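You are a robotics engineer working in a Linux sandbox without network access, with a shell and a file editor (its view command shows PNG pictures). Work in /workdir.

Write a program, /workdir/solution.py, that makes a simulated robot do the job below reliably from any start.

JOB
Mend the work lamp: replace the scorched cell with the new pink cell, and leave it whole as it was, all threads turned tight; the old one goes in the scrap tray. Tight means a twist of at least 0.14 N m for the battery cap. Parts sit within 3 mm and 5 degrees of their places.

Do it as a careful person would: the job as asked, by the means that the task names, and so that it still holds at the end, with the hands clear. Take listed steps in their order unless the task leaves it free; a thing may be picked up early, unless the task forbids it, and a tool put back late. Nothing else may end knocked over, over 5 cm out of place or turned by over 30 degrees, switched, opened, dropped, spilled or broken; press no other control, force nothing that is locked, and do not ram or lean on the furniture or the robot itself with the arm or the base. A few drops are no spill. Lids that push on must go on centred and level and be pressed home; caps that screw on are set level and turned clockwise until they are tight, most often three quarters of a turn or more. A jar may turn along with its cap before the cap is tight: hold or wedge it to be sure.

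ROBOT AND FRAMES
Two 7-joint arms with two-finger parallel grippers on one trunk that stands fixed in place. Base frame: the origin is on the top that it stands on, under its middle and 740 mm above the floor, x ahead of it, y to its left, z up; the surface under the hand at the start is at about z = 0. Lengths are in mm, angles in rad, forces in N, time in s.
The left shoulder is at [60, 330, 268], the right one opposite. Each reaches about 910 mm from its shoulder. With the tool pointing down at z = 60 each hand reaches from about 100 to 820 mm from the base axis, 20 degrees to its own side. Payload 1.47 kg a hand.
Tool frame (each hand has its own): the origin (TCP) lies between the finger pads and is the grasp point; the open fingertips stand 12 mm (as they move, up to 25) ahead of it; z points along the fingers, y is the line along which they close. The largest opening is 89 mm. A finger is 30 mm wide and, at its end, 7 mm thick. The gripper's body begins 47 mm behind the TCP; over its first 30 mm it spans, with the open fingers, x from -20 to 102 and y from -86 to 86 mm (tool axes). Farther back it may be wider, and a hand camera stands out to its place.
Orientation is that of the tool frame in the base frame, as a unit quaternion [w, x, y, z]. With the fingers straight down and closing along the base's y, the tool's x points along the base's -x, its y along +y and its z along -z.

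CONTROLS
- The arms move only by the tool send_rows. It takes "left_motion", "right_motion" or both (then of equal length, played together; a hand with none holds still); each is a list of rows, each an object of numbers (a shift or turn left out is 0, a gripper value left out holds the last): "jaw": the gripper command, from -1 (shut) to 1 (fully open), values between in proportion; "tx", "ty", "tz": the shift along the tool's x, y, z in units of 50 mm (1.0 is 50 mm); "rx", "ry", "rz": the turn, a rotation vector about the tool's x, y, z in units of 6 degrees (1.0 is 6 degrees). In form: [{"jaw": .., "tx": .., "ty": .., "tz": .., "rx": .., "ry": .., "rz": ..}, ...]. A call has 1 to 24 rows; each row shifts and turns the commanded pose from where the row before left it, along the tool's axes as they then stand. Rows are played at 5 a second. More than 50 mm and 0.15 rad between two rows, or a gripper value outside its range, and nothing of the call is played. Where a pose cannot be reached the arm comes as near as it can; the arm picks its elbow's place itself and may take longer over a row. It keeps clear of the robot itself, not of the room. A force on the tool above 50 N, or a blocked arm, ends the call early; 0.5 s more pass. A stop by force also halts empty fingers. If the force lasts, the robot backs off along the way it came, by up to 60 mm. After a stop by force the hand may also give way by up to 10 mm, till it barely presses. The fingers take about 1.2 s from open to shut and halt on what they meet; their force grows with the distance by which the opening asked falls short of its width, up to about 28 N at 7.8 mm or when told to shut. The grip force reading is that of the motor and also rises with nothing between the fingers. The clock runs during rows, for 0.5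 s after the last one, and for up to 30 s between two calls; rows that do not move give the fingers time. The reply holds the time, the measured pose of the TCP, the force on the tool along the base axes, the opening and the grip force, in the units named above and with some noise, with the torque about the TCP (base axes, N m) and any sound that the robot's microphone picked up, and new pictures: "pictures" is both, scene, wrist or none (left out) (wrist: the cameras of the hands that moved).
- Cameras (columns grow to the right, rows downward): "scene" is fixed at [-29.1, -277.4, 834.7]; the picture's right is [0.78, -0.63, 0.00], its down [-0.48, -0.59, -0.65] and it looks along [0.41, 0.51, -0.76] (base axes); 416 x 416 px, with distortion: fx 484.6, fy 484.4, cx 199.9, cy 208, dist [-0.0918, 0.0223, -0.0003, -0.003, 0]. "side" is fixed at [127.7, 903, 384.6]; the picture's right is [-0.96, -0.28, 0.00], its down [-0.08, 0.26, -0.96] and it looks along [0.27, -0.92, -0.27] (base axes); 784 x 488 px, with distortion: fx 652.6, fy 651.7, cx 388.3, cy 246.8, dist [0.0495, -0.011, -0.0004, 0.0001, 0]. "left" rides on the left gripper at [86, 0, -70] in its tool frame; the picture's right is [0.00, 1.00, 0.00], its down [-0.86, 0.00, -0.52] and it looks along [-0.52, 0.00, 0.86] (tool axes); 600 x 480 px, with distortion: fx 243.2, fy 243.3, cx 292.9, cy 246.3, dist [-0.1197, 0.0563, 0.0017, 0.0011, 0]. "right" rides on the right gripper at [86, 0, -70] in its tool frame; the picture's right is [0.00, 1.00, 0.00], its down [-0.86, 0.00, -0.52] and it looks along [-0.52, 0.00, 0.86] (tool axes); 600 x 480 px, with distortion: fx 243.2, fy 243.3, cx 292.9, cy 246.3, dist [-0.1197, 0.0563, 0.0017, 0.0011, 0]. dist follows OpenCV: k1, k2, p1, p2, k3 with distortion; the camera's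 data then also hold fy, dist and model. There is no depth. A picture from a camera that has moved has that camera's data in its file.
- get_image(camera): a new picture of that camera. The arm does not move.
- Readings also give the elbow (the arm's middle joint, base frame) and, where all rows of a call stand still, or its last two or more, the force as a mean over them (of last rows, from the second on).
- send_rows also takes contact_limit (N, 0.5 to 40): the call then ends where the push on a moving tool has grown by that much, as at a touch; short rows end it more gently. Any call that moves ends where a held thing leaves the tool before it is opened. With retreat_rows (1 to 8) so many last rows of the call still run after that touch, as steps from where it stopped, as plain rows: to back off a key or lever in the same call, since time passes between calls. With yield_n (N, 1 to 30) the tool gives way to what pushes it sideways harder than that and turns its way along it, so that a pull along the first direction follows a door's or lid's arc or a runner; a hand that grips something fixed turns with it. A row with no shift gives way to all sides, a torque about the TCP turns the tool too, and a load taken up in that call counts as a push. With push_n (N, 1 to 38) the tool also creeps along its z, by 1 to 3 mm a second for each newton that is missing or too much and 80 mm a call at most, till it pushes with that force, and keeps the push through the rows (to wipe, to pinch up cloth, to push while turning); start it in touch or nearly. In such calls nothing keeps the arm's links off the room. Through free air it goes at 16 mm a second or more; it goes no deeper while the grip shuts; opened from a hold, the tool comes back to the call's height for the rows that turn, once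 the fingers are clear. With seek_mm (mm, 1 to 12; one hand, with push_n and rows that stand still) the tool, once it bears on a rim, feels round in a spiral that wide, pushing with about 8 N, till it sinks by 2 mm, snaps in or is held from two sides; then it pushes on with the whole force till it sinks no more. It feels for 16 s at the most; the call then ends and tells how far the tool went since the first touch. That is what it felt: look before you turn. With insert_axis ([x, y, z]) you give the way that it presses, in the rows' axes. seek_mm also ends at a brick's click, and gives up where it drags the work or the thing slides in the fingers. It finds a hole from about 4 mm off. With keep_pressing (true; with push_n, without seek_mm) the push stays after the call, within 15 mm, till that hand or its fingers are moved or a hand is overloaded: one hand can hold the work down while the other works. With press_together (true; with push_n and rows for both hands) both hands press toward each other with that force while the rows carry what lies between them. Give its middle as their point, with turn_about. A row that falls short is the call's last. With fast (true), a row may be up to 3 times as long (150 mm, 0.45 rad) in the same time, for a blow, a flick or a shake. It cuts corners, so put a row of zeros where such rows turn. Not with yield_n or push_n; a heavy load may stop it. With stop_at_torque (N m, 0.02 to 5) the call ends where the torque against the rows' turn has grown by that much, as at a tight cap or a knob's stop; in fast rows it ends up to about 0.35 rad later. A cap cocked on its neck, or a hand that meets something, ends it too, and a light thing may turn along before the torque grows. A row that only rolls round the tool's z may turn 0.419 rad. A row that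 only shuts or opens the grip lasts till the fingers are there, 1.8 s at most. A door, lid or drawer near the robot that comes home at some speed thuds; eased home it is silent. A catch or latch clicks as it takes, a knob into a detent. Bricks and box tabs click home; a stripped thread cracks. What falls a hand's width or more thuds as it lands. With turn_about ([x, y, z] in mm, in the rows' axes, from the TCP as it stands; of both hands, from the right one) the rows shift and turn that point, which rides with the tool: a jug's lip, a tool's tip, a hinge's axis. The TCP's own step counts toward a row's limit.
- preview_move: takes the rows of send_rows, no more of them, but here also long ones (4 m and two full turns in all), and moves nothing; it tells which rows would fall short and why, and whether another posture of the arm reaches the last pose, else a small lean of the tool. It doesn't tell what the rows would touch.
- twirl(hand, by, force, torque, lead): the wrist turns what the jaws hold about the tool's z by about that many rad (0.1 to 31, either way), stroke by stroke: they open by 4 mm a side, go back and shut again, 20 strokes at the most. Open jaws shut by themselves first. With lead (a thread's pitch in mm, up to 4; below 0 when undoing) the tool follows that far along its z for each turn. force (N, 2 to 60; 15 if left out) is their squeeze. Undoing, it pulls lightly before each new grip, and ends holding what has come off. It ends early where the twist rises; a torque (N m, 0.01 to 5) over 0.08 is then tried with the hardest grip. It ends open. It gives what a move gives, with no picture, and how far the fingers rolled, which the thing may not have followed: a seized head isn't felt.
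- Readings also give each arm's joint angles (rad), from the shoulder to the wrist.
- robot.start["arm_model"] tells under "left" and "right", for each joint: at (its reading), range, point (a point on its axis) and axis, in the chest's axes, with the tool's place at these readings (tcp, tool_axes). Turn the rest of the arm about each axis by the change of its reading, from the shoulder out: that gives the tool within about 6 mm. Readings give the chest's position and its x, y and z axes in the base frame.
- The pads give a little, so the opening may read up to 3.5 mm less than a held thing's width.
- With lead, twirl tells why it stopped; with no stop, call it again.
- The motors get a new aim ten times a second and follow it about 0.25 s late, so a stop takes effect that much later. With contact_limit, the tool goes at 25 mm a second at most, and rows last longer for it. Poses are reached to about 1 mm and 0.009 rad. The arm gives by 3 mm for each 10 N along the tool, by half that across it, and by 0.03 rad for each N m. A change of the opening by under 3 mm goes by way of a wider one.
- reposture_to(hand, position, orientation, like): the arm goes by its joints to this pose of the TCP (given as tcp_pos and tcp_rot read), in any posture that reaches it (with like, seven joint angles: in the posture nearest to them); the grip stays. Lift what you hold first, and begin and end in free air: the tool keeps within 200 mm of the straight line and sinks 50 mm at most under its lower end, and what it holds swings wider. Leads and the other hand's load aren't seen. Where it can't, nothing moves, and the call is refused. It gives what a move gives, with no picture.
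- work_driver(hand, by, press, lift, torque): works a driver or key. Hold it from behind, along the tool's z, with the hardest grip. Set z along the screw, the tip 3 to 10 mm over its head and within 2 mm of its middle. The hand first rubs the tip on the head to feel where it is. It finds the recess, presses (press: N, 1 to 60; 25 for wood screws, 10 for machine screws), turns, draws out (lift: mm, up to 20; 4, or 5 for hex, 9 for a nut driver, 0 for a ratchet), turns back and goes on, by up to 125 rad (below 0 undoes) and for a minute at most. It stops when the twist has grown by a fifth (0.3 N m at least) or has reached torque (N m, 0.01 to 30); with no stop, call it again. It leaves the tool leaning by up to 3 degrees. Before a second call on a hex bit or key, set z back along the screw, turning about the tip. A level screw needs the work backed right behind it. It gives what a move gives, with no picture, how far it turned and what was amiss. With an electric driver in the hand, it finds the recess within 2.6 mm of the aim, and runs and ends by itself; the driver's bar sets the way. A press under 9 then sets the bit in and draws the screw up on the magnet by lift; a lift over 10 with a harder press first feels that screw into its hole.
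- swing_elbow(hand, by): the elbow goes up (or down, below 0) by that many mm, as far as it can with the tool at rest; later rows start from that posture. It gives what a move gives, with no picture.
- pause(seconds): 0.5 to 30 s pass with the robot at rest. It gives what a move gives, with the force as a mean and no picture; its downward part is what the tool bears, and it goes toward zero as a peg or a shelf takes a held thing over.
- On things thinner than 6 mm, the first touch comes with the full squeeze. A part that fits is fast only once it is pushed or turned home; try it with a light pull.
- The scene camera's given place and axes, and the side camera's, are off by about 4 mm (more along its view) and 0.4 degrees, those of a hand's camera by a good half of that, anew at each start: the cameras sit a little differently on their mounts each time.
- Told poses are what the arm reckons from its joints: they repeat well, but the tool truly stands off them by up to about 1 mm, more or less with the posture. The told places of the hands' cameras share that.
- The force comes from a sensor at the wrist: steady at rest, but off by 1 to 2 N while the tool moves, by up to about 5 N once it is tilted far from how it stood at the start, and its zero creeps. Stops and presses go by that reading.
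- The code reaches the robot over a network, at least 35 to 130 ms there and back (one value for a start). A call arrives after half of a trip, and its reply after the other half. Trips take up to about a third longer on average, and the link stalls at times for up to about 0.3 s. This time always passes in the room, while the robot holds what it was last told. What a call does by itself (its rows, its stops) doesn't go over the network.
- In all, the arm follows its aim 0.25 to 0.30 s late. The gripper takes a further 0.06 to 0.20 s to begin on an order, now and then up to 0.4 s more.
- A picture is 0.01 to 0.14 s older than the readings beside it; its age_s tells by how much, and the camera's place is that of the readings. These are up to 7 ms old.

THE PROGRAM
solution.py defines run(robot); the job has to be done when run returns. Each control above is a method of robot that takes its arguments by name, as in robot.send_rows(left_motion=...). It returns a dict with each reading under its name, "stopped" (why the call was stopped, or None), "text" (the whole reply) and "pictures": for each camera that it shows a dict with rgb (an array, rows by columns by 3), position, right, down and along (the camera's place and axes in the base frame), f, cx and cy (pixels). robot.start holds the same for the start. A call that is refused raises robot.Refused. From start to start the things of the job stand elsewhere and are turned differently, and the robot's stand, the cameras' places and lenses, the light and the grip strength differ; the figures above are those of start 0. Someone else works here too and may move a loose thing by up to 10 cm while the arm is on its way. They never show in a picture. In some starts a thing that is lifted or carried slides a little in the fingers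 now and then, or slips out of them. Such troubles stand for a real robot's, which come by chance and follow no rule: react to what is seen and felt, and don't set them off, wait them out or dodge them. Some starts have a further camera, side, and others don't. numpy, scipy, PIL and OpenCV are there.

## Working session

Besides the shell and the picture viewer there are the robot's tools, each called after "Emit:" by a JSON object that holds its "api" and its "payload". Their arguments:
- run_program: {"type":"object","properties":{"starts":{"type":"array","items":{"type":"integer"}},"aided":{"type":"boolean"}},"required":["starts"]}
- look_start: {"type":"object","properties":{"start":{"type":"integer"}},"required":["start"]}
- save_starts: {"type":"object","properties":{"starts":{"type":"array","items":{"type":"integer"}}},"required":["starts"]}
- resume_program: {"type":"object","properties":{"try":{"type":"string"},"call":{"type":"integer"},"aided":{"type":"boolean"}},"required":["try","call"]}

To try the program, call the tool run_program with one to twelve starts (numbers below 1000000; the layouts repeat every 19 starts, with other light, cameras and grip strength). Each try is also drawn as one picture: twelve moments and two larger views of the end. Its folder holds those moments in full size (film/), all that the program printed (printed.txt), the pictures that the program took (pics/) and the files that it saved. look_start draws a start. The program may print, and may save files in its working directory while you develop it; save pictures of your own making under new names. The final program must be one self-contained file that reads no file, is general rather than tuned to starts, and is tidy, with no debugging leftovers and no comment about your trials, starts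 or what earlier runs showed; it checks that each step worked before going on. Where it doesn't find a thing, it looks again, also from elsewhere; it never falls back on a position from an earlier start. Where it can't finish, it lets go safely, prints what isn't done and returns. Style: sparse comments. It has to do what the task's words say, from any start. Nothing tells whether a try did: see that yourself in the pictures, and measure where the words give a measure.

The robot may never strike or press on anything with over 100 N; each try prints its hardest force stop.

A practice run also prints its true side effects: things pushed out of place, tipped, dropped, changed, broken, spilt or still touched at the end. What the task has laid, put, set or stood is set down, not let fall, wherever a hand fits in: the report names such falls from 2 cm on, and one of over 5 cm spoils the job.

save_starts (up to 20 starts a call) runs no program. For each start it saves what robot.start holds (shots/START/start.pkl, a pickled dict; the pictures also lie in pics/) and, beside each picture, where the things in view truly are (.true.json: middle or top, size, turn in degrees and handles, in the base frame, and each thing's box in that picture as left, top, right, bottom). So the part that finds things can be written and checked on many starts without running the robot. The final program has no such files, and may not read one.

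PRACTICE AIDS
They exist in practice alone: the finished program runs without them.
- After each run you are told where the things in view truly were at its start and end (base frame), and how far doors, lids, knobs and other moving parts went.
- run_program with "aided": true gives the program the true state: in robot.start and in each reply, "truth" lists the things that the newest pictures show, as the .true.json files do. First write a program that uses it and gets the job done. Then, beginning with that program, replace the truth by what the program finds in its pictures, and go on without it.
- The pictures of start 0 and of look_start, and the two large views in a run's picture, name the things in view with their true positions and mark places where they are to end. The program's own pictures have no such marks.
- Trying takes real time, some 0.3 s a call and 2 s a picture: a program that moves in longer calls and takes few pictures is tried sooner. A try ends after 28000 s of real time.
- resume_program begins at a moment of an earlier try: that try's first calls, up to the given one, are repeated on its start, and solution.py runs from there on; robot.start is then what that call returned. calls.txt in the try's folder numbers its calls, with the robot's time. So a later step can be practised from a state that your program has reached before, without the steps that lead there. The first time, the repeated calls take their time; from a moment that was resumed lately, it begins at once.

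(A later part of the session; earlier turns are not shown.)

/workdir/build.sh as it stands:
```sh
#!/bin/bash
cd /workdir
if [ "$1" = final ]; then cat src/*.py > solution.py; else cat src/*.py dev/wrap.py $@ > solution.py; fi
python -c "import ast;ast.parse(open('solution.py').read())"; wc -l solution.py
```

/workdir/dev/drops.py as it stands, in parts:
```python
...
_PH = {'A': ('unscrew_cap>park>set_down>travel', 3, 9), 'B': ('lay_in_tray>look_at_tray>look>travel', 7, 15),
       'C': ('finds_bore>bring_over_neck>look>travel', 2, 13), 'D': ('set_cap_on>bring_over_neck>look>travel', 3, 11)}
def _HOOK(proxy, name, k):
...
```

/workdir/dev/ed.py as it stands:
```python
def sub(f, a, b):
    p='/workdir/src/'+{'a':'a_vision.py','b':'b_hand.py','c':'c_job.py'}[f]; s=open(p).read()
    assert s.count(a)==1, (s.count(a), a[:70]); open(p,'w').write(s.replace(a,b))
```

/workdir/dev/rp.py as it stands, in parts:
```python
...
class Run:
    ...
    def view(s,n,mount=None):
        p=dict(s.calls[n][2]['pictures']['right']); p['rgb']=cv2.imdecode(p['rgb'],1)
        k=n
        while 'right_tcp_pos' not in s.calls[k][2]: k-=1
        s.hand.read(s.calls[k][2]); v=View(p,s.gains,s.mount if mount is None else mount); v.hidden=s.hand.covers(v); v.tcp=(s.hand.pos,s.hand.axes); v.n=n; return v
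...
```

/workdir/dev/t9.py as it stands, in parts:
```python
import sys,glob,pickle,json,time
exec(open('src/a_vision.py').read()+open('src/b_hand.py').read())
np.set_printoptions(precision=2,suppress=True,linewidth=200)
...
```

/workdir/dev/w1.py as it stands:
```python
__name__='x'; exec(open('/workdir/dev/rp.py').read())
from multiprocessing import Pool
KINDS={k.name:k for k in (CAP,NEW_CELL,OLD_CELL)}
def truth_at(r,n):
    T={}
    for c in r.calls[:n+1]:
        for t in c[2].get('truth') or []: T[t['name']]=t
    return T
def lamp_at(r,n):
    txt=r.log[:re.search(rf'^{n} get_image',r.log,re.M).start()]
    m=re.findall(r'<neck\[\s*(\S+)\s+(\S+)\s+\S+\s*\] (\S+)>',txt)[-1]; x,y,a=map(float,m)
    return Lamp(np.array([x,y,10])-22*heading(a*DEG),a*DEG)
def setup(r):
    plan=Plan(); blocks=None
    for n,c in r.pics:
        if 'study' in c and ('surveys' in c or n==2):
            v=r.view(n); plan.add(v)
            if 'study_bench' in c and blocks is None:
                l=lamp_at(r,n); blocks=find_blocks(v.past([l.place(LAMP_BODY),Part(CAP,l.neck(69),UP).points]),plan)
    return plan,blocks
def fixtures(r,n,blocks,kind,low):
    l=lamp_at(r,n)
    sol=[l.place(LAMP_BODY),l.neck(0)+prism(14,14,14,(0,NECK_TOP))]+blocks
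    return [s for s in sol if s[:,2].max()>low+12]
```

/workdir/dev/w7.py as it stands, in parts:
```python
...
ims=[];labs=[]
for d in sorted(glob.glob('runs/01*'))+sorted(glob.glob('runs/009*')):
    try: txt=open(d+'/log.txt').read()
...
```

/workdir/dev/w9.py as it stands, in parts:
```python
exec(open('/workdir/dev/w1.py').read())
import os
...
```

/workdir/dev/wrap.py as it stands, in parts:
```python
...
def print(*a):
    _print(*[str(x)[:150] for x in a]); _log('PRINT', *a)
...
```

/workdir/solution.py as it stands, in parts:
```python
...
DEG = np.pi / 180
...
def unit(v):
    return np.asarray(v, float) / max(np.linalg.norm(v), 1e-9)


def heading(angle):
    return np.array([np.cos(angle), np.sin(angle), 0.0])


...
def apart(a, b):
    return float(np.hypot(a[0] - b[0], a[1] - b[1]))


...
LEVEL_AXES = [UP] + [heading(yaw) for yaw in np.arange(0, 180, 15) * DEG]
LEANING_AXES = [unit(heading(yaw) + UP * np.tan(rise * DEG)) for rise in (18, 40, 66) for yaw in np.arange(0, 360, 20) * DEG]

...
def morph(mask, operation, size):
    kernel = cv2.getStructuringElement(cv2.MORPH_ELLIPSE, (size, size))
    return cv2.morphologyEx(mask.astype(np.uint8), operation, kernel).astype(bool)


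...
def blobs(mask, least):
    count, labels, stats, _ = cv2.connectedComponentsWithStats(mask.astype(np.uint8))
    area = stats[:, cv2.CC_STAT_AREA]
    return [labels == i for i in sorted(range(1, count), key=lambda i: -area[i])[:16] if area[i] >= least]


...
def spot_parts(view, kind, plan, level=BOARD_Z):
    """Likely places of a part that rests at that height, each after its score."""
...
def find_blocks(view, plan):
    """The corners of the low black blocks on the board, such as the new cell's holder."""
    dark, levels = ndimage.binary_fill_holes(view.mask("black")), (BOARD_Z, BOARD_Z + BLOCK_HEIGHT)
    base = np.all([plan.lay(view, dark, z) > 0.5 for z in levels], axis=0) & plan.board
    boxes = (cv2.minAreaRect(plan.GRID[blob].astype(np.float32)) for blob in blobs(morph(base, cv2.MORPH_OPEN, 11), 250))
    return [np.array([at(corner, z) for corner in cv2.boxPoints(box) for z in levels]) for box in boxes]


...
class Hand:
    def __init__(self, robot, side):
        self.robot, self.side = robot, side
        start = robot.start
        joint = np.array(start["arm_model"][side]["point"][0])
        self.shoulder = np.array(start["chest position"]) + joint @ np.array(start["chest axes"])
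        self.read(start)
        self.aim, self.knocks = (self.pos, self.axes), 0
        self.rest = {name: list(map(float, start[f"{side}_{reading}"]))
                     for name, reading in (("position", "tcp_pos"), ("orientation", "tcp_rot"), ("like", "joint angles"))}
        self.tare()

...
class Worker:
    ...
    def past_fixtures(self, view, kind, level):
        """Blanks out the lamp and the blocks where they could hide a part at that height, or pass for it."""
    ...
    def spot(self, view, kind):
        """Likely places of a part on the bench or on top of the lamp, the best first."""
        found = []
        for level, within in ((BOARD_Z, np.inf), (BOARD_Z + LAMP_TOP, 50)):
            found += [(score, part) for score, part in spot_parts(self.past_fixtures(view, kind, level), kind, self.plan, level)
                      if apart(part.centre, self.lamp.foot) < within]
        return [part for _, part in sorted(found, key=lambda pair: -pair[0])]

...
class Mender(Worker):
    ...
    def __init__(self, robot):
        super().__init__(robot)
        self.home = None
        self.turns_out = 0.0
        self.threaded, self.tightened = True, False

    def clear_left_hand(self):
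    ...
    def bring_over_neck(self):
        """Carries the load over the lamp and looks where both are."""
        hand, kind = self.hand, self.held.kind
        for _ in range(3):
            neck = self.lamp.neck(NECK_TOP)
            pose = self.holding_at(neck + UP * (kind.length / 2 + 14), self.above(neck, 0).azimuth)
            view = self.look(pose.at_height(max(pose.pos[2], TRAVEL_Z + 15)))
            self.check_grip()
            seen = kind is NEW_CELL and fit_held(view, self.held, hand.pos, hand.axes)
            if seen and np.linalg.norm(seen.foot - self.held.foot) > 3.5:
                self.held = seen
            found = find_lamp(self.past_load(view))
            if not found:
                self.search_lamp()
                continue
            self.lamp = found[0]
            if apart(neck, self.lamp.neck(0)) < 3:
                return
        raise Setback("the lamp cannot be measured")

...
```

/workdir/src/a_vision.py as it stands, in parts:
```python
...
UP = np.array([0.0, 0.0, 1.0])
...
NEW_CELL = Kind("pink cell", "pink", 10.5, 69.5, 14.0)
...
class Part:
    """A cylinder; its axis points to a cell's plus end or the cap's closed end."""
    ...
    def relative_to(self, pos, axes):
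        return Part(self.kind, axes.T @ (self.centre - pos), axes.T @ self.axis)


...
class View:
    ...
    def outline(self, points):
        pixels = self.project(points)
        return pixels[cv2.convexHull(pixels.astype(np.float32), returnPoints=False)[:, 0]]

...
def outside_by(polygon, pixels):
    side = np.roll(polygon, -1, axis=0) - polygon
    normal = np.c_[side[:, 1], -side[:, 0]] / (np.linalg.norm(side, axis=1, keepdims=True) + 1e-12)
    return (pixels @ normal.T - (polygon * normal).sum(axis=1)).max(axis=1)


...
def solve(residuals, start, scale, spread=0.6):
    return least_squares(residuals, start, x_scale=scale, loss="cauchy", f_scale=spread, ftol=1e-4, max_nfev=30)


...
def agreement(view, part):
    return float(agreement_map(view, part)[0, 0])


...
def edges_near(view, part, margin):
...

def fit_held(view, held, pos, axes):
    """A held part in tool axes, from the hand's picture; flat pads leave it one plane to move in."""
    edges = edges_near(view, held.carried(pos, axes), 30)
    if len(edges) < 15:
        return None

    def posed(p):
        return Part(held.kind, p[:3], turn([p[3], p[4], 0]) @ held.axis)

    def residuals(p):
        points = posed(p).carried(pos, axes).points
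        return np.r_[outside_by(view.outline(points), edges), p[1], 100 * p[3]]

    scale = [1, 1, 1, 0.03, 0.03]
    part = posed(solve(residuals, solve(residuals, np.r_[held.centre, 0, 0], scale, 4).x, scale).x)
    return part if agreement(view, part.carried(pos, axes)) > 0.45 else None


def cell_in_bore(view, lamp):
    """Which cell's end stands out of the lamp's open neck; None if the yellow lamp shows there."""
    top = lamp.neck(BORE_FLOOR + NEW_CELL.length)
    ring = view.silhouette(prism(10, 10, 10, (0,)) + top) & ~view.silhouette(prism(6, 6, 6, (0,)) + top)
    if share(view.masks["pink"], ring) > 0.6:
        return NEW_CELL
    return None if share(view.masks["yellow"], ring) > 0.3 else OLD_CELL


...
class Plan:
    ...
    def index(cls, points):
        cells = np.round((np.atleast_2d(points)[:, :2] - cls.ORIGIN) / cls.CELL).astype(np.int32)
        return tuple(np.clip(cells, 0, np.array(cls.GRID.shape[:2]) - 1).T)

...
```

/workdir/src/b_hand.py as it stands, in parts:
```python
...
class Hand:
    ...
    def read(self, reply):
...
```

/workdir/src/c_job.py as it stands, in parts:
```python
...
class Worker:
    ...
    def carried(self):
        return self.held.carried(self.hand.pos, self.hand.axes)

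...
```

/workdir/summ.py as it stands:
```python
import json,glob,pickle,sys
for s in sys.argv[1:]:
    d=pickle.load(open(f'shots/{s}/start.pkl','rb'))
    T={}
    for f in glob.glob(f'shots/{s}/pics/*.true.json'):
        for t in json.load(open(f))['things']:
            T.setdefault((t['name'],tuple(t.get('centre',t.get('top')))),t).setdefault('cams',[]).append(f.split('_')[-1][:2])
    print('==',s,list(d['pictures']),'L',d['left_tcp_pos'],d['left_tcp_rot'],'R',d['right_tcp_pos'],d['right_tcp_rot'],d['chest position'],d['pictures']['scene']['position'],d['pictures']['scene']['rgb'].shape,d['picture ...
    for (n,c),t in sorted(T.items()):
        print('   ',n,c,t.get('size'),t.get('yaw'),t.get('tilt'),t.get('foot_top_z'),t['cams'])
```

Emit:
{"api": "run_program", "payload": {"starts": [56,62,63,64,65,66,67,68], "aided": true}}

```text
start 56: the program ran to its end; ended at 704 s after 404 calls; force stops 0; side effects: none; picture: runs/017_start56/film.png
truly, at the start (base frame, mm): pink cell middle [260.0, -151.0, 45.0], turned -61.0 degrees; battery cap middle [322.0, 20.0, 79.0], turned -90.0 degrees; scrap tin top [352.0, 217.0, 14.0], turned -90.0 degrees; scrap tray middle [352.0, 217.0, 25.0], turned -90.0 degrees; work lamp middle [320.0, 42.0, 40.0], turned -90.0 degrees; repair board middle [367.0, 42.0, 13.0], turned -90.0 degrees; folded t-shirt middle [317.0, 485.0, 52.0], turned -90.0 degrees; folded t-shirt middle [322.0, 480.0, 31.0], turned -89.0 degrees; work lamp leaflet middle [638.0, 99.0, 133.0], turned -87.0 degrees; blue t-shirt middle [329.0, -400.0, 25.0], its own corners (two of the hem, then the upper outer ends) [[328.0, -315.0, 2.0], [296.0, -399.0, 14.0], [429.0, -378.0, 1.0], [255.0, -385.0, 1.0]], the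 middle of its top edge [416.0, -467.0, 3.0], 19% lying open
truly, at the end (base frame, mm): pink cell middle [323.0, 20.0, 53.0], turned 135.0 degrees; battery cap middle [322.0, 20.0, 79.0], turned -69.0 degrees; scorched cell middle [352.0, 215.0, 24.0], turned 32.0 degrees; scrap tin top [352.0, 218.0, 14.0], turned -90.0 degrees; scrap tray middle [352.0, 218.0, 25.0], turned -90.0 degrees; work lamp middle [321.0, 42.0, 40.0], turned -91.0 degrees; repair board middle [367.0, 43.0, 13.0], turned -90.0 degrees; folded t-shirt middle [317.0, 485.0, 52.0], turned -90.0 degrees; folded t-shirt middle [322.0, 480.0, 31.0], turned -89.0 degrees; folded t-shirt middle [325.0, 484.0, 10.0], turned -91.0 degrees; work lamp leaflet middle [638.0, 99.0, 133.0], turned -87.0 degrees
Setback: injected drop A
Setback: injected drop B
Setback: injected drop C
Setback: injected drop D
The lamp is mended.

start 62: the program ran to its end; ended at 740 s after 430 calls; force stops 0; side effects: none; picture: runs/017_start62/film.png
truly, at the start (base frame, mm): pink cell middle [263.0, -173.0, 45.0], turned -49.0 degrees; battery cap middle [322.0, -30.0, 79.0], turned -90.0 degrees; scrap tin top [352.0, 167.0, 14.0], turned -90.0 degrees; scrap tray middle [352.0, 167.0, 25.0], turned -90.0 degrees; work lamp middle [321.0, -8.0, 40.0], turned -90.0 degrees; repair board middle [367.0, -8.0, 13.0], turned -90.0 degrees; work lamp leaflet middle [644.0, 65.0, 133.0], turned -91.0 degrees; blue t-shirt middle [329.0, -450.0, 25.0], its own corners (two of the hem, then the upper outer ends) [[328.0, -365.0, 2.0], [296.0, -449.0, 14.0], [429.0, -428.0, 1.0], [255.0, -435.0, 1.0]], the middle of its top edge [416.0, -517.0, 3.0], 19% lying open; folded t-shirt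 middle [317.0, 435.0, 52.0], turned -90.0 degrees; folded t-shirt middle [322.0, 430.0, 31.0], turned -89.0 degrees; folded t-shirt middle [325.0, 434.0, 10.0], turned -91.0 degrees
truly, at the end (base frame, mm): pink cell middle [322.0, -28.0, 53.0], turned -55.0 degrees; battery cap middle [322.0, -28.0, 79.0], turned 173.0 degrees; scorched cell middle [350.0, 171.0, 25.0], turned 29.0 degrees; scrap tin top [352.0, 168.0, 14.0], turned -90.0 degrees; scrap tray middle [352.0, 168.0, 25.0], turned -90.0 degrees; work lamp middle [321.0, -6.0, 40.0], turned -91.0 degrees; repair board middle [367.0, -8.0, 13.0], turned -90.0 degrees; folded t-shirt middle [317.0, 435.0, 52.0], turned -90.0 degrees; folded t-shirt middle [322.0, 430.0, 31.0], turned -89.0 degrees; folded t-shirt middle [325.0, 434.0, 10.0], turned -91.0 degrees; work lamp leaflet middle [644.0, 65.0, 133.0], turned -91.0 degrees
Setback: injected drop A
Setback: injected drop B
Setback: the scorched cell is no longer where it was
Setback: the scorched cell is no longer where it was
Setback: injected drop C
Setback: injected drop D
The lamp is mended.

start 63: the program ran to its end; ended at 562 s after 378 calls; force stops 0; side effects: none; picture: runs/017_start63/film.png
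truly, at the start (base frame, mm): pink cell middle [283.0, -89.0, 45.0], turned -144.0 degrees; battery cap middle [272.0, 20.0, 79.0], turned -90.0 degrees; scrap tin top [302.0, 217.0, 14.0], turned -90.0 degrees; work lamp leaflet middle [574.0, -57.0, 133.0], turned -84.0 degrees; folded t-shirt middle [267.0, 485.0, 52.0], turned -90.0 degrees; scrap tray middle [302.0, 217.0, 25.0], turned -90.0 degrees; work lamp middle [270.0, 42.0, 40.0], turned -90.0 degrees; folded t-shirt middle [272.0, 480.0, 31.0], turned -89.0 degrees; repair board middle [317.0, 42.0, 13.0], turned -90.0 degrees; folded t-shirt middle [275.0, 484.0, 10.0], turned -91.0 degrees; blue t-shirt middle [279.0, -400.0, 25.0], its own corners (two of the hem, then the upper outer ends) [[278.0, -315.0, 2.0], [246.0, -399.0, 14.0], [379.0, -378.0, 1.0], [205.0, -385.0, 1.0]], the middle of its top edge [366.0, -467.0, 3.0], 19% lying open
truly, at the end (base frame, mm): pink cell middle [271.0, 20.0, 53.0], turned -147.0 degrees; battery cap middle [271.0, 20.0, 79.0], turned -10.0 degrees; scorched cell middle [307.0, 225.0, 24.0], turned -143.0 degrees; scrap tin top [302.0, 216.0, 14.0], turned -91.0 degrees; scrap tray middle [302.0, 216.0, 25.0], turned -91.0 degrees; work lamp middle [270.0, 42.0, 40.0], turned -90.0 degrees; repair board middle [317.0, 43.0, 13.0], turned -90.0 degrees; folded t-shirt middle [267.0, 485.0, 52.0], turned -90.0 degrees; folded t-shirt middle [272.0, 480.0, 31.0], turned -89.0 degrees; folded t-shirt middle [275.0, 484.0, 10.0], turned -91.0 degrees; work lamp leaflet middle [574.0, -57.0, 133.0], turned -84.0 degrees
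Setback: injected drop A
Setback: the battery cap is not between the fingers
Setback: the battery cap is not between the fingers
Setback: injected drop B
Setback: injected drop C
Setback: injected drop D
The lamp is mended.

start 64: the program ran to its end; ended at 674 s after 402 calls; force stops 0; side effects: none; picture: runs/017_start64/film.png
truly, at the start (base frame, mm): pink cell middle [383.0, -156.0, 45.0], turned 137.0 degrees; battery cap middle [322.0, -30.0, 79.0], turned -90.0 degrees; scrap tin top [352.0, 167.0, 14.0], turned -90.0 degrees; work lamp middle [321.0, -8.0, 40.0], turned -90.0 degrees; work lamp leaflet middle [621.0, 0.0, 133.0], turned -94.0 degrees; repair board middle [367.0, -8.0, 13.0], turned -90.0 degrees; scrap tray middle [352.0, 167.0, 25.0], turned -90.0 degrees; blue t-shirt middle [329.0, -450.0, 25.0], its own corners (two of the hem, then the upper outer ends) [[328.0, -365.0, 2.0], [296.0, -449.0, 14.0], [429.0, -428.0, 1.0], [255.0, -435.0, 1.0]], the middle of its top edge [416.0, -517.0, 3.0], 19% lying open; folded t-shirt middle [317.0, 435.0, 52.0], turned -90.0 degrees; folded t-shirt middle [322.0, 430.0, 31.0], turned -89.0 degrees; folded t-shirt middle [325.0, 434.0, 10.0], turned -91.0 degrees
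truly, at the end (base frame, mm): pink cell middle [321.0, -31.0, 53.0], turned 169.0 degrees; battery cap middle [321.0, -31.0, 79.0], turned 170.0 degrees; scorched cell middle [345.0, 175.0, 25.0], turned -150.0 degrees; scrap tin top [352.0, 168.0, 14.0], turned -90.0 degrees; scrap tray middle [352.0, 168.0, 25.0], turned -90.0 degrees; work lamp middle [320.0, -9.0, 40.0], turned -91.0 degrees; repair board middle [367.0, -7.0, 13.0], turned -90.0 degrees; folded t-shirt middle [317.0, 435.0, 52.0], turned -90.0 degrees; folded t-shirt middle [322.0, 430.0, 31.0], turned -89.0 degrees; folded t-shirt middle [325.0, 434.0, 10.0], turned -91.0 degrees; work lamp leaflet middle [621.0, 0.0, 133.0], turned -94.0 degrees
Setback: injected drop A
Setback: injected drop B
Setback: injected drop C
Setback: stopped in row 7 (right hand): the held thing left the tool; the commanded pose is now the measured one
Setback: injected drop D
The lamp is mended.

start 65: the program ran to its end; ended at 526 s after 317 calls; force stops 0; side effects: none; picture: runs/017_start65/film.png
truly, at the start (base frame, mm): pink cell middle [365.0, -179.0, 45.0], turned -21.0 degrees; battery cap middle [322.0, 20.0, 79.0], turned -90.0 degrees; scrap tin top [352.0, 217.0, 14.0], turned -90.0 degrees; scrap tray middle [352.0, 217.0, 25.0], turned -90.0 degrees; work lamp leaflet middle [614.0, 89.0, 133.0], turned -89.0 degrees; work lamp middle [320.0, 42.0, 40.0], turned -90.0 degrees; repair board middle [367.0, 42.0, 13.0], turned -90.0 degrees; blue t-shirt middle [329.0, -400.0, 25.0], its own corners (two of the hem, then the upper outer ends) [[328.0, -315.0, 2.0], [296.0, -399.0, 14.0], [429.0, -378.0, 1.0], [255.0, -385.0, 1.0]], the middle of its top edge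 [416.0, -467.0, 3.0], 19% lying open; folded t-shirt middle [317.0, 485.0, 52.0], turned -90.0 degrees; folded t-shirt middle [322.0, 480.0, 31.0], turned -89.0 degrees; folded t-shirt middle [325.0, 484.0, 10.0], turned -91.0 degrees; teal t-shirt middle [590.0, -481.0, 25.0], its own corners (two of the hem, then the upper outer ends) [[504.0, -482.0, 2.0], [588.0, -514.0, 14.0], [568.0, -382.0, 1.0], [574.0, -554.0, 1.0]], the middle of its top edge [656.0, -394.0, 3.0], 19% lying open
truly, at the end (base frame, mm): pink cell middle [321.0, 21.0, 53.0], turned -10.0 degrees; battery cap middle [321.0, 21.0, 79.0], turned 51.0 degrees; scorched cell middle [350.0, 217.0, 25.0], turned 32.0 degrees; scrap tin top [352.0, 217.0, 14.0], turned -90.0 degrees; scrap tray middle [352.0, 217.0, 25.0], turned -90.0 degrees; work lamp middle [320.0, 43.0, 40.0], turned -90.0 degrees; repair board middle [367.0, 42.0, 13.0], turned -90.0 degrees; folded t-shirt middle [317.0, 485.0, 52.0], turned -90.0 degrees; folded t-shirt middle [322.0, 480.0, 31.0], turned -89.0 degrees; work lamp leaflet middle [614.0, 89.0, 133.0], turned -89.0 degrees; folded t-shirt middle [325.0, 484.0, 10.0], turned -91.0 degrees
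Setback: injected drop A
Setback: injected drop B
Setback: injected drop C
Setback: injected drop D
The lamp is mended.

start 66: the program ran to its end; ended at 679 s after 410 calls; force stops 0; side effects: none; picture: runs/017_start66/film.png
truly, at the start (base frame, mm): pink cell middle [231.0, -133.0, 45.0], turned 123.0 degrees; battery cap middle [272.0, 70.0, 79.0], turned -90.0 degrees; scrap tin top [302.0, 267.0, 14.0], turned -90.0 degrees; work lamp leaflet middle [589.0, 11.0, 133.0], turned -92.0 degrees; work lamp middle [270.0, 92.0, 40.0], turned -90.0 degrees; repair board middle [317.0, 92.0, 13.0], turned -90.0 degrees; scrap tray middle [302.0, 267.0, 25.0], turned -90.0 degrees; blue t-shirt middle [279.0, -350.0, 25.0], its own corners (two of the hem, then the upper outer ends) [[278.0, -265.0, 2.0], [246.0, -349.0, 14.0], [379.0, -328.0, 1.0], [205.0, -335.0, 1.0]], the middle of its top edge [366.0, -417.0, 3.0], 19% lying open; folded t-shirt middle [267.0, 535.0, 52.0], turned -90.0 degrees
truly, at the end (base frame, mm): pink cell middle [272.0, 70.0, 53.0], turned -25.0 degrees; battery cap middle [272.0, 70.0, 79.0], turned -94.0 degrees; scorched cell middle [295.0, 267.0, 25.0], turned -141.0 degrees; scrap tin top [301.0, 266.0, 14.0], turned -91.0 degrees; scrap tray middle [301.0, 266.0, 25.0], turned -91.0 degrees; work lamp middle [270.0, 92.0, 40.0], turned -90.0 degrees; repair board middle [317.0, 93.0, 13.0], turned -90.0 degrees; folded t-shirt middle [267.0, 535.0, 52.0], turned -90.0 degrees; folded t-shirt middle [272.0, 530.0, 31.0], turned -89.0 degrees; folded t-shirt middle [275.0, 534.0, 10.0], turned -91.0 degrees; work lamp leaflet middle [589.0, 11.0, 133.0], turned -92.0 degrees
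Setback: injected drop A
Setback: injected drop B
Setback: injected drop C
Setback: injected drop D
The lamp is mended.

start 67: the program ran to its end; ended at 570 s after 326 calls; force stops 0; side effects: none; picture: runs/017_start67/film.png
truly, at the start (base frame, mm): pink cell middle [313.0, -135.0, 45.0], turned 143.0 degrees; battery cap middle [322.0, 20.0, 79.0], turned -90.0 degrees; scrap tin top [352.0, 217.0, 14.0], turned -90.0 degrees; work lamp leaflet middle [627.0, -38.0, 133.0], turned -93.0 degrees; work lamp middle [321.0, 42.0, 40.0], turned -90.0 degrees; repair board middle [367.0, 42.0, 13.0], turned -90.0 degrees; scrap tray middle [352.0, 217.0, 25.0], turned -90.0 degrees; blue t-shirt middle [329.0, -401.0, 25.0], its own corners (two of the hem, then the upper outer ends) [[328.0, -315.0, 2.0], [296.0, -399.0, 14.0], [428.0, -378.0, 1.0], [255.0, -385.0, 1.0]], the middle of its top edge [416.0, -467.0, 3.0], 19% lying open; folded t-shirt middle [318.0, 485.0, 52.0], turned -90.0 degrees; folded t-shirt middle [322.0, 480.0, 31.0], turned -89.0 degrees; folded t-shirt middle [325.0, 484.0, 10.0], turned -91.0 degrees
truly, at the end (base frame, mm): pink cell middle [321.0, 20.0, 53.0], turned 147.0 degrees; battery cap middle [321.0, 20.0, 79.0], turned 40.0 degrees; scorched cell middle [356.0, 223.0, 24.0], turned 32.0 degrees; scrap tin top [352.0, 217.0, 14.0], turned -90.0 degrees; scrap tray middle [352.0, 217.0, 25.0], turned -90.0 degrees; work lamp middle [320.0, 42.0, 40.0], turned -90.0 degrees; repair board middle [367.0, 42.0, 13.0], turned -90.0 degrees; folded t-shirt middle [318.0, 485.0, 52.0], turned -90.0 degrees; folded t-shirt middle [322.0, 480.0, 31.0], turned -89.0 degrees; folded t-shirt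 middle [325.0, 484.0, 10.0], turned -91.0 degrees; work lamp leaflet middle [627.0, -38.0, 133.0], turned -93.0 degrees
Setback: injected drop A
Setback: injected drop B
Setback: injected drop C
Setback: injected drop D
The lamp is mended.

start 68: the program ran to its end; ended at 809 s after 474 calls; force stops 0; side effects: none; picture: runs/017_start68/film.png
truly, at the start (base frame, mm): pink cell middle [378.0, -243.0, 10.0], turned -1.0 degrees; battery cap middle [322.0, 20.0, 79.0], turned -90.0 degrees; scrap tin top [352.0, 217.0, 14.0], turned -90.0 degrees; scrap tray middle [352.0, 217.0, 25.0], turned -90.0 degrees; work lamp middle [320.0, 42.0, 40.0], turned -90.0 degrees; repair board middle [367.0, 42.0, 13.0], turned -90.0 degrees; work lamp leaflet middle [644.0, 130.0, 133.0], turned -91.0 degrees; blue t-shirt middle [329.0, -400.0, 25.0], its own corners (two of the hem, then the upper outer ends) [[328.0, -315.0, 2.0], [296.0, -399.0, 14.0], [429.0, -378.0, 1.0], [255.0, -385.0, 1.0]], the middle of its top edge [416.0, -467.0, 3.0], 19% lying open; folded t-shirt middle [317.0, 485.0, 52.0], turned -90.0 degrees; folded t-shirt middle [322.0, 480.0, 31.0], turned -89.0 degrees; folded t-shirt middle [325.0, 484.0, 10.0], turned -91.0 degrees
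truly, at the end (base frame, mm): pink cell middle [322.0, 21.0, 53.0], turned 124.0 degrees; battery cap middle [322.0, 20.0, 79.0], turned -75.0 degrees; scorched cell middle [344.0, 222.0, 25.0], turned -148.0 degrees; scrap tin top [352.0, 217.0, 14.0], turned -90.0 degrees; scrap tray middle [352.0, 217.0, 25.0], turned -90.0 degrees; work lamp middle [320.0, 42.0, 40.0], turned -90.0 degrees; repair board middle [367.0, 43.0, 13.0], turned -90.0 degrees; folded t-shirt middle [317.0, 485.0, 52.0], turned -90.0 degrees; folded t-shirt middle [322.0, 480.0, 31.0], turned -89.0 degrees; folded t-shirt middle [325.0, 484.0, 10.0], turned -91.0 degrees; work lamp leaflet middle [644.0, 130.0, 133.0], turned -91.0 degrees
Setback: injected drop A
Setback: injected drop B
Setback: injected drop C
Setback: injected drop D
The lamp is mended.
```

```bash
cd /workdir && for d in runs/01[67]_*; do echo -n "$d "; grep "T pink cell" $d/log.txt | tail -1 | tr -s ' '; done | awk '{printf "%s tilt %s; ", $1, $NF}'; echo; python dev/summ.py '017_*' | cut -c1-90; for s in 62 63; do grep -B12 -m2 "no longer where\|not between" runs/017_start$s/log.txt | grep -E "^[0-9]+ |T (scor|batt)" | cut -c1-100 | tail -30 | grep -E "get_image|shut_on|T " ; grep "measure_part" runs/017_start$s/log.txt | head -12 | tr -s ' '; done
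```

```text
runs/016_start50 tilt 0; runs/016_start55 tilt 0; runs/016_start56 tilt 0; runs/016_start57 tilt 0; runs/016_start58 tilt 0; runs/016_start59 tilt 0; runs/016_start60 tilt 0; runs/016_start61 tilt 0; runs/017_start56 tilt 0; runs/017_start62 tilt 0; runs/017_start63 tilt 0; runs/017_start64 tilt 0; runs/017_start65 tilt 0; runs/017_start66 tilt 0; runs/017_start67 tilt 0; runs/017_start68 tilt 0; 
017_start56 [1, 17, 4, 73, 20, 44, 85, 156] taps 1 twist -0.24 0.22 F 16 133:sc[-2 -2 50]9
017_start62 [1, 17, 5, 73, 29, 78, 42, 181] taps 1 twist -0.26 0.22 F 16 180:sc[-1 0 21]12
017_start63 [1, 17, 5, 68, 24, 44, 105, 110] taps 16 twist -0.23 0.21 F 16 138:sc[1 1 49] 
017_start64 [1, 17, 5, 68, 25, 33, 56, 193] taps 1 twist -0.25 0.21 F 19 122:sc[1 0 45] 18
017_start65 [1, 17, 5, 68, 21, 44, 41, 116] taps 1 twist -0.25 0.21 F 15 130:sc[0 -2 49]90
017_start66 [1, 17, 4, 74, 21, 41, 90, 158] taps 1 twist -0.25 0.22 F 15 42:lamp[-1 1 3] 4
017_start67 [1, 17, 4, 73, 20, 43, 41, 123] taps 1 twist -0.24 0.22 F 16 133:sc[3 0 49]90 
017_start68 [1, 17, 5, 73, 21, 42, 132, 179] taps 1 twist -0.24 0.24 F 16 137:sc[1 -1 48] 
      T battery cap [371.0, -75.0, 25.0] 108.0 180
      T scorched cell [332.0, 92.0, 37.0] 145.0 121
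133 get_image scrap_old_cell>take>grip>look 
      T battery cap [371.0, -75.0, 25.0] 108.0 180
      T scorched cell [332.0, 92.0, 37.0] 145.0 121
      T battery cap [371.0, -75.0, 25.0] 108.0 180
      T scorched cell [332.0, 92.0, 37.0] 145.0 121
153 get_image scrap_old_cell>take>grip>look 
      T battery cap [371.0, -75.0, 25.0] 108.0 180
      T scorched cell [332.0, 92.0, 37.0] 145.0 121
 = measure_part <battery cap c[371.02 -76.01 21.48] a[-0. -0. -1.] low 7.0> 0.7s
 = measure_part <battery cap c[371.3 -76.07 20.57] a[-0. -0. -1.] low 6.1> 1.3s
 = measure_part <scorched cell c[332.29 90.51 37.38] a[-0.03 0.77 0.64] low 7.0> 0.9s
 = measure_part <scorched cell c[334.29 71.51 31.75] a[0. 0. 1.] low -3.0> 1.5s
 = measure_part None 0.9s
 = measure_part <scorched cell c[333.29 73.51 38.75] a[0. 0. 1.] low 4.0> 1.4s
 = measure_part <scorched cell c[331.29 91.51 40.38] a[-0.03 0.77 0.64] low 10.0> 1.0s
 = measure_part <scorched cell c[333.29 91.51 37.38] a[0.01 0.77 0.64] low 7.0> 1.6s
 = measure_part <pink cell c[ 262.88 -173.31 44.15] a[0. 0. 1.] low 9.4> 0.7s
 = measure_part <pink cell c[299.58 -84.9 44.36] a[0. 0. 1.] low 9.6> 0.7s
 = measure_part <battery cap c[371.29 -76.09 21.32] a[-0. -0. -1.] low 6.8> 0.7s
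 = measure_part <battery cap c[371.45 -76.06 20.93] a[-0. -0. -1.] low 6.4> 1.3s
86 158.9 let_go>wait {'seconds': 1.0} [350.2, -30.6, 56.3] az 179.7 t 0.0 F [0.9, 0.2, 1.4] T [0.05,
87 160.5 let_go>wait {'seconds': 1.0} [350.1, -30.6, 56.3] az 179.7 t 0.1 F [0.8, 0.2, 1.4] T [0.02,
 = measure_part <battery cap c[327.61 -30.44 23.05] a[0. 0. 1.] low 8.5> 0.6s
 = measure_part <scorched cell c[291.57 129.58 48.75] a[0. 0. 1.] low 14.0> 1.0s
 = measure_part <pink cell c[283.33 -88.53 44.3 ] a[0. 0. 1.] low 9.6> 0.7s
 = measure_part <pink cell c[279.57 -54.02 44.35] a[0. 0. 1.] low 9.6> 0.7s
 = measure_part <battery cap c[327.69 -30.32 22.76] a[0. 0. 1.] low 8.3> 0.7s
 = measure_part <battery cap c[323.72 -26.85 23.2 ] a[0. 0. 1.] low 8.7> 0.5s
 = measure_part <battery cap c[271.48 19.88 82.27] a[0. 0. 1.] low 67.8> 0.7s
 = measure_part <battery cap c[271.27 20.17 77.71] a[0. 0. 1.] low 63.2> 0.8s
```

```bash
cd /workdir && n=$(grep -n "finds_bore>bring_over" runs/017_start63/log.txt | sed -n 3p | cut -d: -f2 | cut -d' ' -f1); python - <<'EOF'
import re
L=open('/workdir/runs/017_start63/log.txt').read().split('\n')
on=False;c=0
for l in L:
    if 'DROP C' in l: on=True
    if 'close_lamp' in l: break
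    if on and ('shut_on' in l or 'finds_bore>feel' in l or '= f' in l or '= m' in l or 'PRINT' in l or 'T pink' in l or 'T work' in l or 'fit_new_cell>feel' in l):
        s=re.sub(' +',' ',l); s=re.sub(r"fit_new_cell>|>shift>play|\{.*?\}|STOP.*",'',s)[:130]
        if s not in globals().setdefault('seen',[]): print(s); seen.append(s)
EOF
grep calibrate runs/017_start63/log.txt
```

```text
PRINT DROP C [276.6, -23.1, 152.2] 0.0 [('pink cell', [280.0, -54.0, 45.0], 0), ('battery cap', [327.0, -30.0, 25.0], 0), ('scorch
PRINT Setback: injected drop C
 T pink cell [280.0, -54.0, 45.0] -148.0 0
 T work lamp [270.0, 42.0, 40.0] -90.0 0
 = find_lamp [<neck[271.8 20.17 10. ] -89.6> #109 #49] 0.1s
 = measure_part <pink cell c[279.57 -54.02 44.35] a[0. 0. 1.] low 9.6> 0.7s
181 296.4 take>grip>shut_on>set_jaws [279.3, -54.3, 89.6] az -180.0 t 0.0 F [0.4, -0.5, -0.3] T [0.04, 0.06, 0.02] w 20.7 
 T pink cell [272.0, 20.0, 119.0] -148.0 0
 = fit_held <pink cell c[-4.17 -0.28 48.28] a[-0.04 -0.01 -1. ] low 13.2> 0.1s
 = find_lamp [<neck[272.24 20.19 10. ] -89.5> #72 #37] 0.1s
188 303.8 finds_bore>feel  [266.8, 20.1, 149.3] az -179.7 t -2.3 F [1.8, -0.4, 0.0] T [0.0, 0.04, 0.01] w 20.7 
192 308.0 finds_bore>feel  [264.9, 20.7, 149.6] az 179.9 t -2.2 F [0.6, -0.3, 0.5] T [-0.02, 0.13, 0.01] w 20.7 
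196 312.3 finds_bore>feel  [267.4, 20.5, 149.0] az 179.9 t -2.3 F [1.6, -0.3, 0.3] T [0.05, 0.09, 0.01] w 20.7 
200 316.5 finds_bore>feel  [265.9, 19.6, 149.7] az 179.9 t -2.3 F [0.7, -0.5, 0.0] T [0.03, 0.12, 0.01] w 20.7 
204 320.7 finds_bore>feel  [267.6, 21.2, 149.1] az 179.9 t -2.4 F [1.2, -0.4, -0.2] T [-0.05, 0.07, 0.01] w 20.7 
208 324.9 finds_bore>feel  [266.5, 19.4, 149.7] az 179.9 t -1.9 F [0.5, -0.2, 0.0] T [0.01, 0.09, 0.0] w 20.7 
212 329.1 finds_bore>feel  [265.6, 21.3, 149.7] az 180.0 t -2.1 F [0.9, -0.2, 0.2] T [0.03, 0.16, 0.01] w 20.7 
 T pink cell [268.0, 20.0, 123.0] -148.0 2
 = fit_held <pink cell c[-6.49 -0.53 51.77] a[-0.09 -0. -1. ] low 16.2> 0.1s
 = find_lamp [<neck[271.79 20.2 10. ] -89.5> #72 #36] 0.1s
219 334.9 finds_bore>feel  [266.3, 20.6, 149.7] az 180.0 t -1.9 F [0.4, -0.6, 0.1] T [0.08, 0.06, 0.02] w 20.7 
223 339.1 finds_bore>feel  [264.6, 20.5, 149.7] az 179.9 t -2.5 F [0.4, -0.1, -0.2] T [0.04, 0.06, 0.0] w 20.7 
227 343.3 finds_bore>feel  [267.0, 20.5, 149.5] az 180.0 t -2.1 F [1.1, -0.4, 0.3] T [0.07, 0.18, 0.01] w 20.7 
231 347.5 finds_bore>feel  [263.3, 20.6, 149.6] az 180.0 t -2.5 F [0.6, -0.6, 0.4] T [0.02, 0.12, 0.01] w 20.7 
235 351.8 finds_bore>feel  [268.9, 20.6, 147.8] az 180.0 t -2.2 F [1.4, -0.5, -1.1] T [0.03, 0.02, 0.0] w 20.7 
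239 356.0 finds_bore>feel  [263.8, 19.5, 149.4] az 180.0 t -2.1 F [0.5, -0.6, -0.1] T [0.08, 0.09, 0.01] w 20.7 
243 360.4 finds_bore>feel  [269.1, 21.3, 147.9] az 180.0 t -2.1 F [1.0, -1.0, -1.0] T [-0.04, 0.05, 0.02] w 20.7 
247 364.6 finds_bore>feel  [263.6, 21.9, 149.6] az -179.9 t -2.1 F [0.7, -0.8, 0.6] T [0.11, 0.12, 0.01] w 20.7 
251 369.2 finds_bore>feel  [268.4, 19.6, 143.8] az -180.0 t -2.4 F [1.8, 0.0, -1.4] T [0.07, 0.08, 0.01] w 20.7 
252 373.4 feel  [269.2, 19.7, 97.7] az -180.0 t -2.5 F [2.6, -0.3, 0.2] T [0.03, 0.0, 0.01] w 20.7 
 T pink cell [271.0, 20.0, 53.0] -147.0 0
 = find_lamp [<neck[271.31 19.86 10. ] -90.2> #78 #49] 0.1s
      = calibrate [<neck[271.75  20.16  10.  ] -89.8> [-0.42 -0.03  0.99 -0.    0.    0.  ] 0.27764274128745114] 0.4s
```

```bash
cd /workdir && cat > dev/w10.py <<'EOF'
exec(open('/workdir/dev/w1.py').read())
def f1(view,part):
    edges=edges_near(view,part,20)
    if len(edges)<15: return np.nan
    res=lambda p: outside_by(view.outline(part.points+p[0]*UP),edges)
    return solve(res,solve(res,[0.],[1],4).x,[1]).x[0]
def f2(view,part):
    S=np.arange(-14,15)
    s=[agreement(view,Part(part.kind,part.centre+t*UP,part.axis)) for t in S]
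    return S[np.argmax(s)],max(s)
R=[]
for d in sorted(glob.glob('runs/009*')+glob.glob('runs/01*')):
    r=Run(d); k=0
    for n,c in r.pics:
        if 'fit_new_cell' in c and c.endswith('bring_over_neck>look') and k<1:
            k+=1; t=truth_at(r,n)['pink cell']; v=r.view(n); pos,axes=v.tcp
            part=Part(NEW_CELL,pos-45.2*UP,UP); true=np.array(t['centre'])-part.centre
            h=fit_held(v,part.relative_to(pos,axes),pos,axes); e0=(h.carried(pos,axes).foot-part.foot-true) if h else np.full(3,np.nan)
            b,s=f2(v,part); R.append([*true,t['tilt'],e0[0],e0[2],f1(v,part)-true[2],b-true[2],s])
            if np.abs(true).max()>2.5 or np.abs(R[-1][4:8]).max()>2.5: print(d[5:],n,np.round(R[-1],1).tolist())
R=np.array(R); print(len(R),np.nanmean(R,0),np.nanstd(R,0),np.nanmin(R,0),np.nanmax(R,0),sep='\n')
EOF
python dev/w10.py
```

```text
013_start42 128 [-1.3, -1.0, 1.0, 0.0, 2.6, -2.2, -0.9, -1.0, 0.8]
013_start44 128 [0.8, -0.5, 0.8, 0.0, 0.7, -3.1, -0.8, -0.8, 0.8]
014_start52 189 [-1.8, -1.3, -7.2, 3.0, -0.0, -0.2, -2.0, -1.8, 0.7]
015_start49 248 [0.2, -0.2, -2.7, 0.0, 0.8, -1.1, -0.4, -1.3, 0.8]
015_start54 217 [-0.7, -0.4, -7.8, 0.0, 1.1, -1.6, -1.2, -1.2, 0.8]
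016_start58 182 [-0.2, 0.2, -0.9, 0.0, 2.1, -2.8, -0.9, -1.1, 0.8]
016_start59 268 [-1.6, 0.7, 0.7, 0.0, 1.3, -1.3, -2.0, -2.7, 0.8]
017_start63 184 [0.5, -0.2, 1.3, 0.0, 2.2, -4.4, -0.2, -0.3, 0.8]
017_start66 231 [-0.1, 0.4, 0.8, 0.0, 1.3, -3.7, -1.4, -2.8, 0.8]
017_start67 182 [0.2, 0.2, 0.1, 0.0, 1.2, -2.7, -0.5, -1.1, 0.7]
42
[ 0.11  0.07 -0.13  0.4   0.81 -1.55 -0.71 -1.18  0.78]
[0.85 0.58 1.8  0.66 0.76 0.99 0.55 0.64 0.05]
[-1.8  -1.3  -7.8   0.   -0.57 -4.36 -1.96 -2.8   0.51]
[ 1.8   1.3   1.3   3.    2.61  1.16  0.2  -0.    0.82]
```

```bash
cd /workdir && python - <<'EOF'
exec(open('dev/ed.py').read())
s=open('src/a_vision.py').read()
a=s.index('def fit_held'); b=s.index('def cell_in_bore')
sub('a',s[a:b],'''def fit_held(view, held, pos, axes):
    """The held part, moved along its axis where the hand's picture shows that it has slid."""
    def slid(by):
        return Part(held.kind, held.centre + by * held.axis, held.axis)

    slides = np.arange(-20, 21)
    scores = np.array([agreement(view, slid(by).carried(pos, axes)) for by in slides])
    slide = slides[scores > scores.max() - 0.03].mean()
    return slid(slide) if scores.max() > 0.45 and abs(slide) > 3 else held


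''')
sub('c','''            seen = kind is NEW_CELL and fit_held(view, self.held, hand.pos, hand.axes)
            if seen and np.linalg.norm(seen.foot - self.held.foot) > 3.5:
                self.held = seen
''','''            if kind is NEW_CELL:
                self.held = fit_held(view, self.held, hand.pos, hand.axes)
''')
EOF
python dev/w10.py | tail -12; ./build.sh final; python -m pyflakes solution.py 2>&1 | head; awk 'length>120{print FILENAME": "FNR": "length}' src/*.py
python - <<'EOF'
import ast,re
s=open('/workdir/solution.py').read(); t=ast.parse(s)
names=[n.name for n in ast.walk(t) if isinstance(n,(ast.FunctionDef,ast.ClassDef))]+[x.id for n in t.body if isinstance(n,ast.Assign) for x in ast.walk(n) if isinstance(x,ast.Name) and isinstance(x.ctx,ast.Store)]
print([n for n in names if len(re.findall(r'\b'+n+r'\b',s))<2])
EOF
```

```text
014_start52 189 [-1.8, -1.3, -7.2, 3.0, 1.8, -2.3, -2.0, -1.8, 0.7]
015_start49 248 [0.2, -0.2, -2.7, 0.0, -0.2, -0.8, -0.4, -1.3, 0.8]
015_start54 217 [-0.7, -0.4, -7.8, 0.0, 0.7, -1.2, -1.2, -1.2, 0.8]
016_start56 219 [0.1, 0.8, -0.6, 2.0, -0.1, -6.1, -1.6, -2.4, 0.5]
016_start59 268 [-1.6, 0.7, 0.7, 0.0, 1.6, -0.7, -2.0, -2.7, 0.8]
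017_start66 231 [-0.1, 0.4, 0.8, 0.0, 0.1, -0.8, -1.4, -2.8, 0.8]
42
[ 0.11  0.07 -0.13  0.4  -0.11 -0.56 -0.71 -1.18  0.78]
[0.85 0.58 1.8  0.66 0.85 1.07 0.55 0.64 0.05]
[-1.8  -1.3  -7.8   0.   -1.8  -6.11 -1.96 -2.8   0.51]
[ 1.8   1.3   1.3   3.    1.8   1.    0.2  -0.    0.82]
1452 solution.py
python3.13: No module named pyflakes
src/a_vision.py: 140: 125
src/a_vision.py: 582: 121
src/b_hand.py: 77: 122
src/c_job.py: 121: 128
[]
```

```bash
cd /workdir && python - <<'EOF'
exec(open('dev/ed.py').read())
sub('a','''LEANING_AXES = [unit(heading(yaw) + UP * np.tan(rise * DEG)) for rise in (18, 40, 66) for yaw in np.arange(0, 360, 20) * DEG]''',
'''LEANING_AXES = [unit(heading(yaw * DEG) + UP * np.tan(rise * DEG))
                for rise in (18, 40, 66) for yaw in range(0, 360, 20)]''')
sub('a','''    boxes = (cv2.minAreaRect(plan.GRID[blob].astype(np.float32)) for blob in blobs(morph(base, cv2.MORPH_OPEN, 11), 250))
''','''    patches = blobs(morph(base, cv2.MORPH_OPEN, 11), 250)
    boxes = (cv2.minAreaRect(plan.GRID[patch].astype(np.float32)) for patch in patches)
''')
sub('b','''        self.rest = {name: list(map(float, start[f"{side}_{reading}"]))
                     for name, reading in (("position", "tcp_pos"), ("orientation", "tcp_rot"), ("like", "joint angles"))}
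''','''        readings = {"position": "tcp_pos", "orientation": "tcp_rot", "like": "joint angles"}
        self.rest = {name: list(map(float, start[f"{side}_{reading}"])) for name, reading in readings.items()}
''')
sub('c','''            found += [(score, part) for score, part in spot_parts(self.past_fixtures(view, kind, level), kind, self.plan, level)
                      if apart(part.centre, self.lamp.foot) < within]
''','''            likely = spot_parts(self.past_fixtures(view, kind, level), kind, self.plan, level)
            found += [(score, part) for score, part in likely if apart(part.centre, self.lamp.foot) < within]
''')
sub('c','''                    self.tightened = True
''','''                    print(f"The cap took a twist of {hand.twist:.2f} N m.")
                    self.tightened = True
''')
EOF
./build.sh final; awk 'length>120' solution.py; cp solution.py final_v1.py
```

```text
1455 solution.py
```

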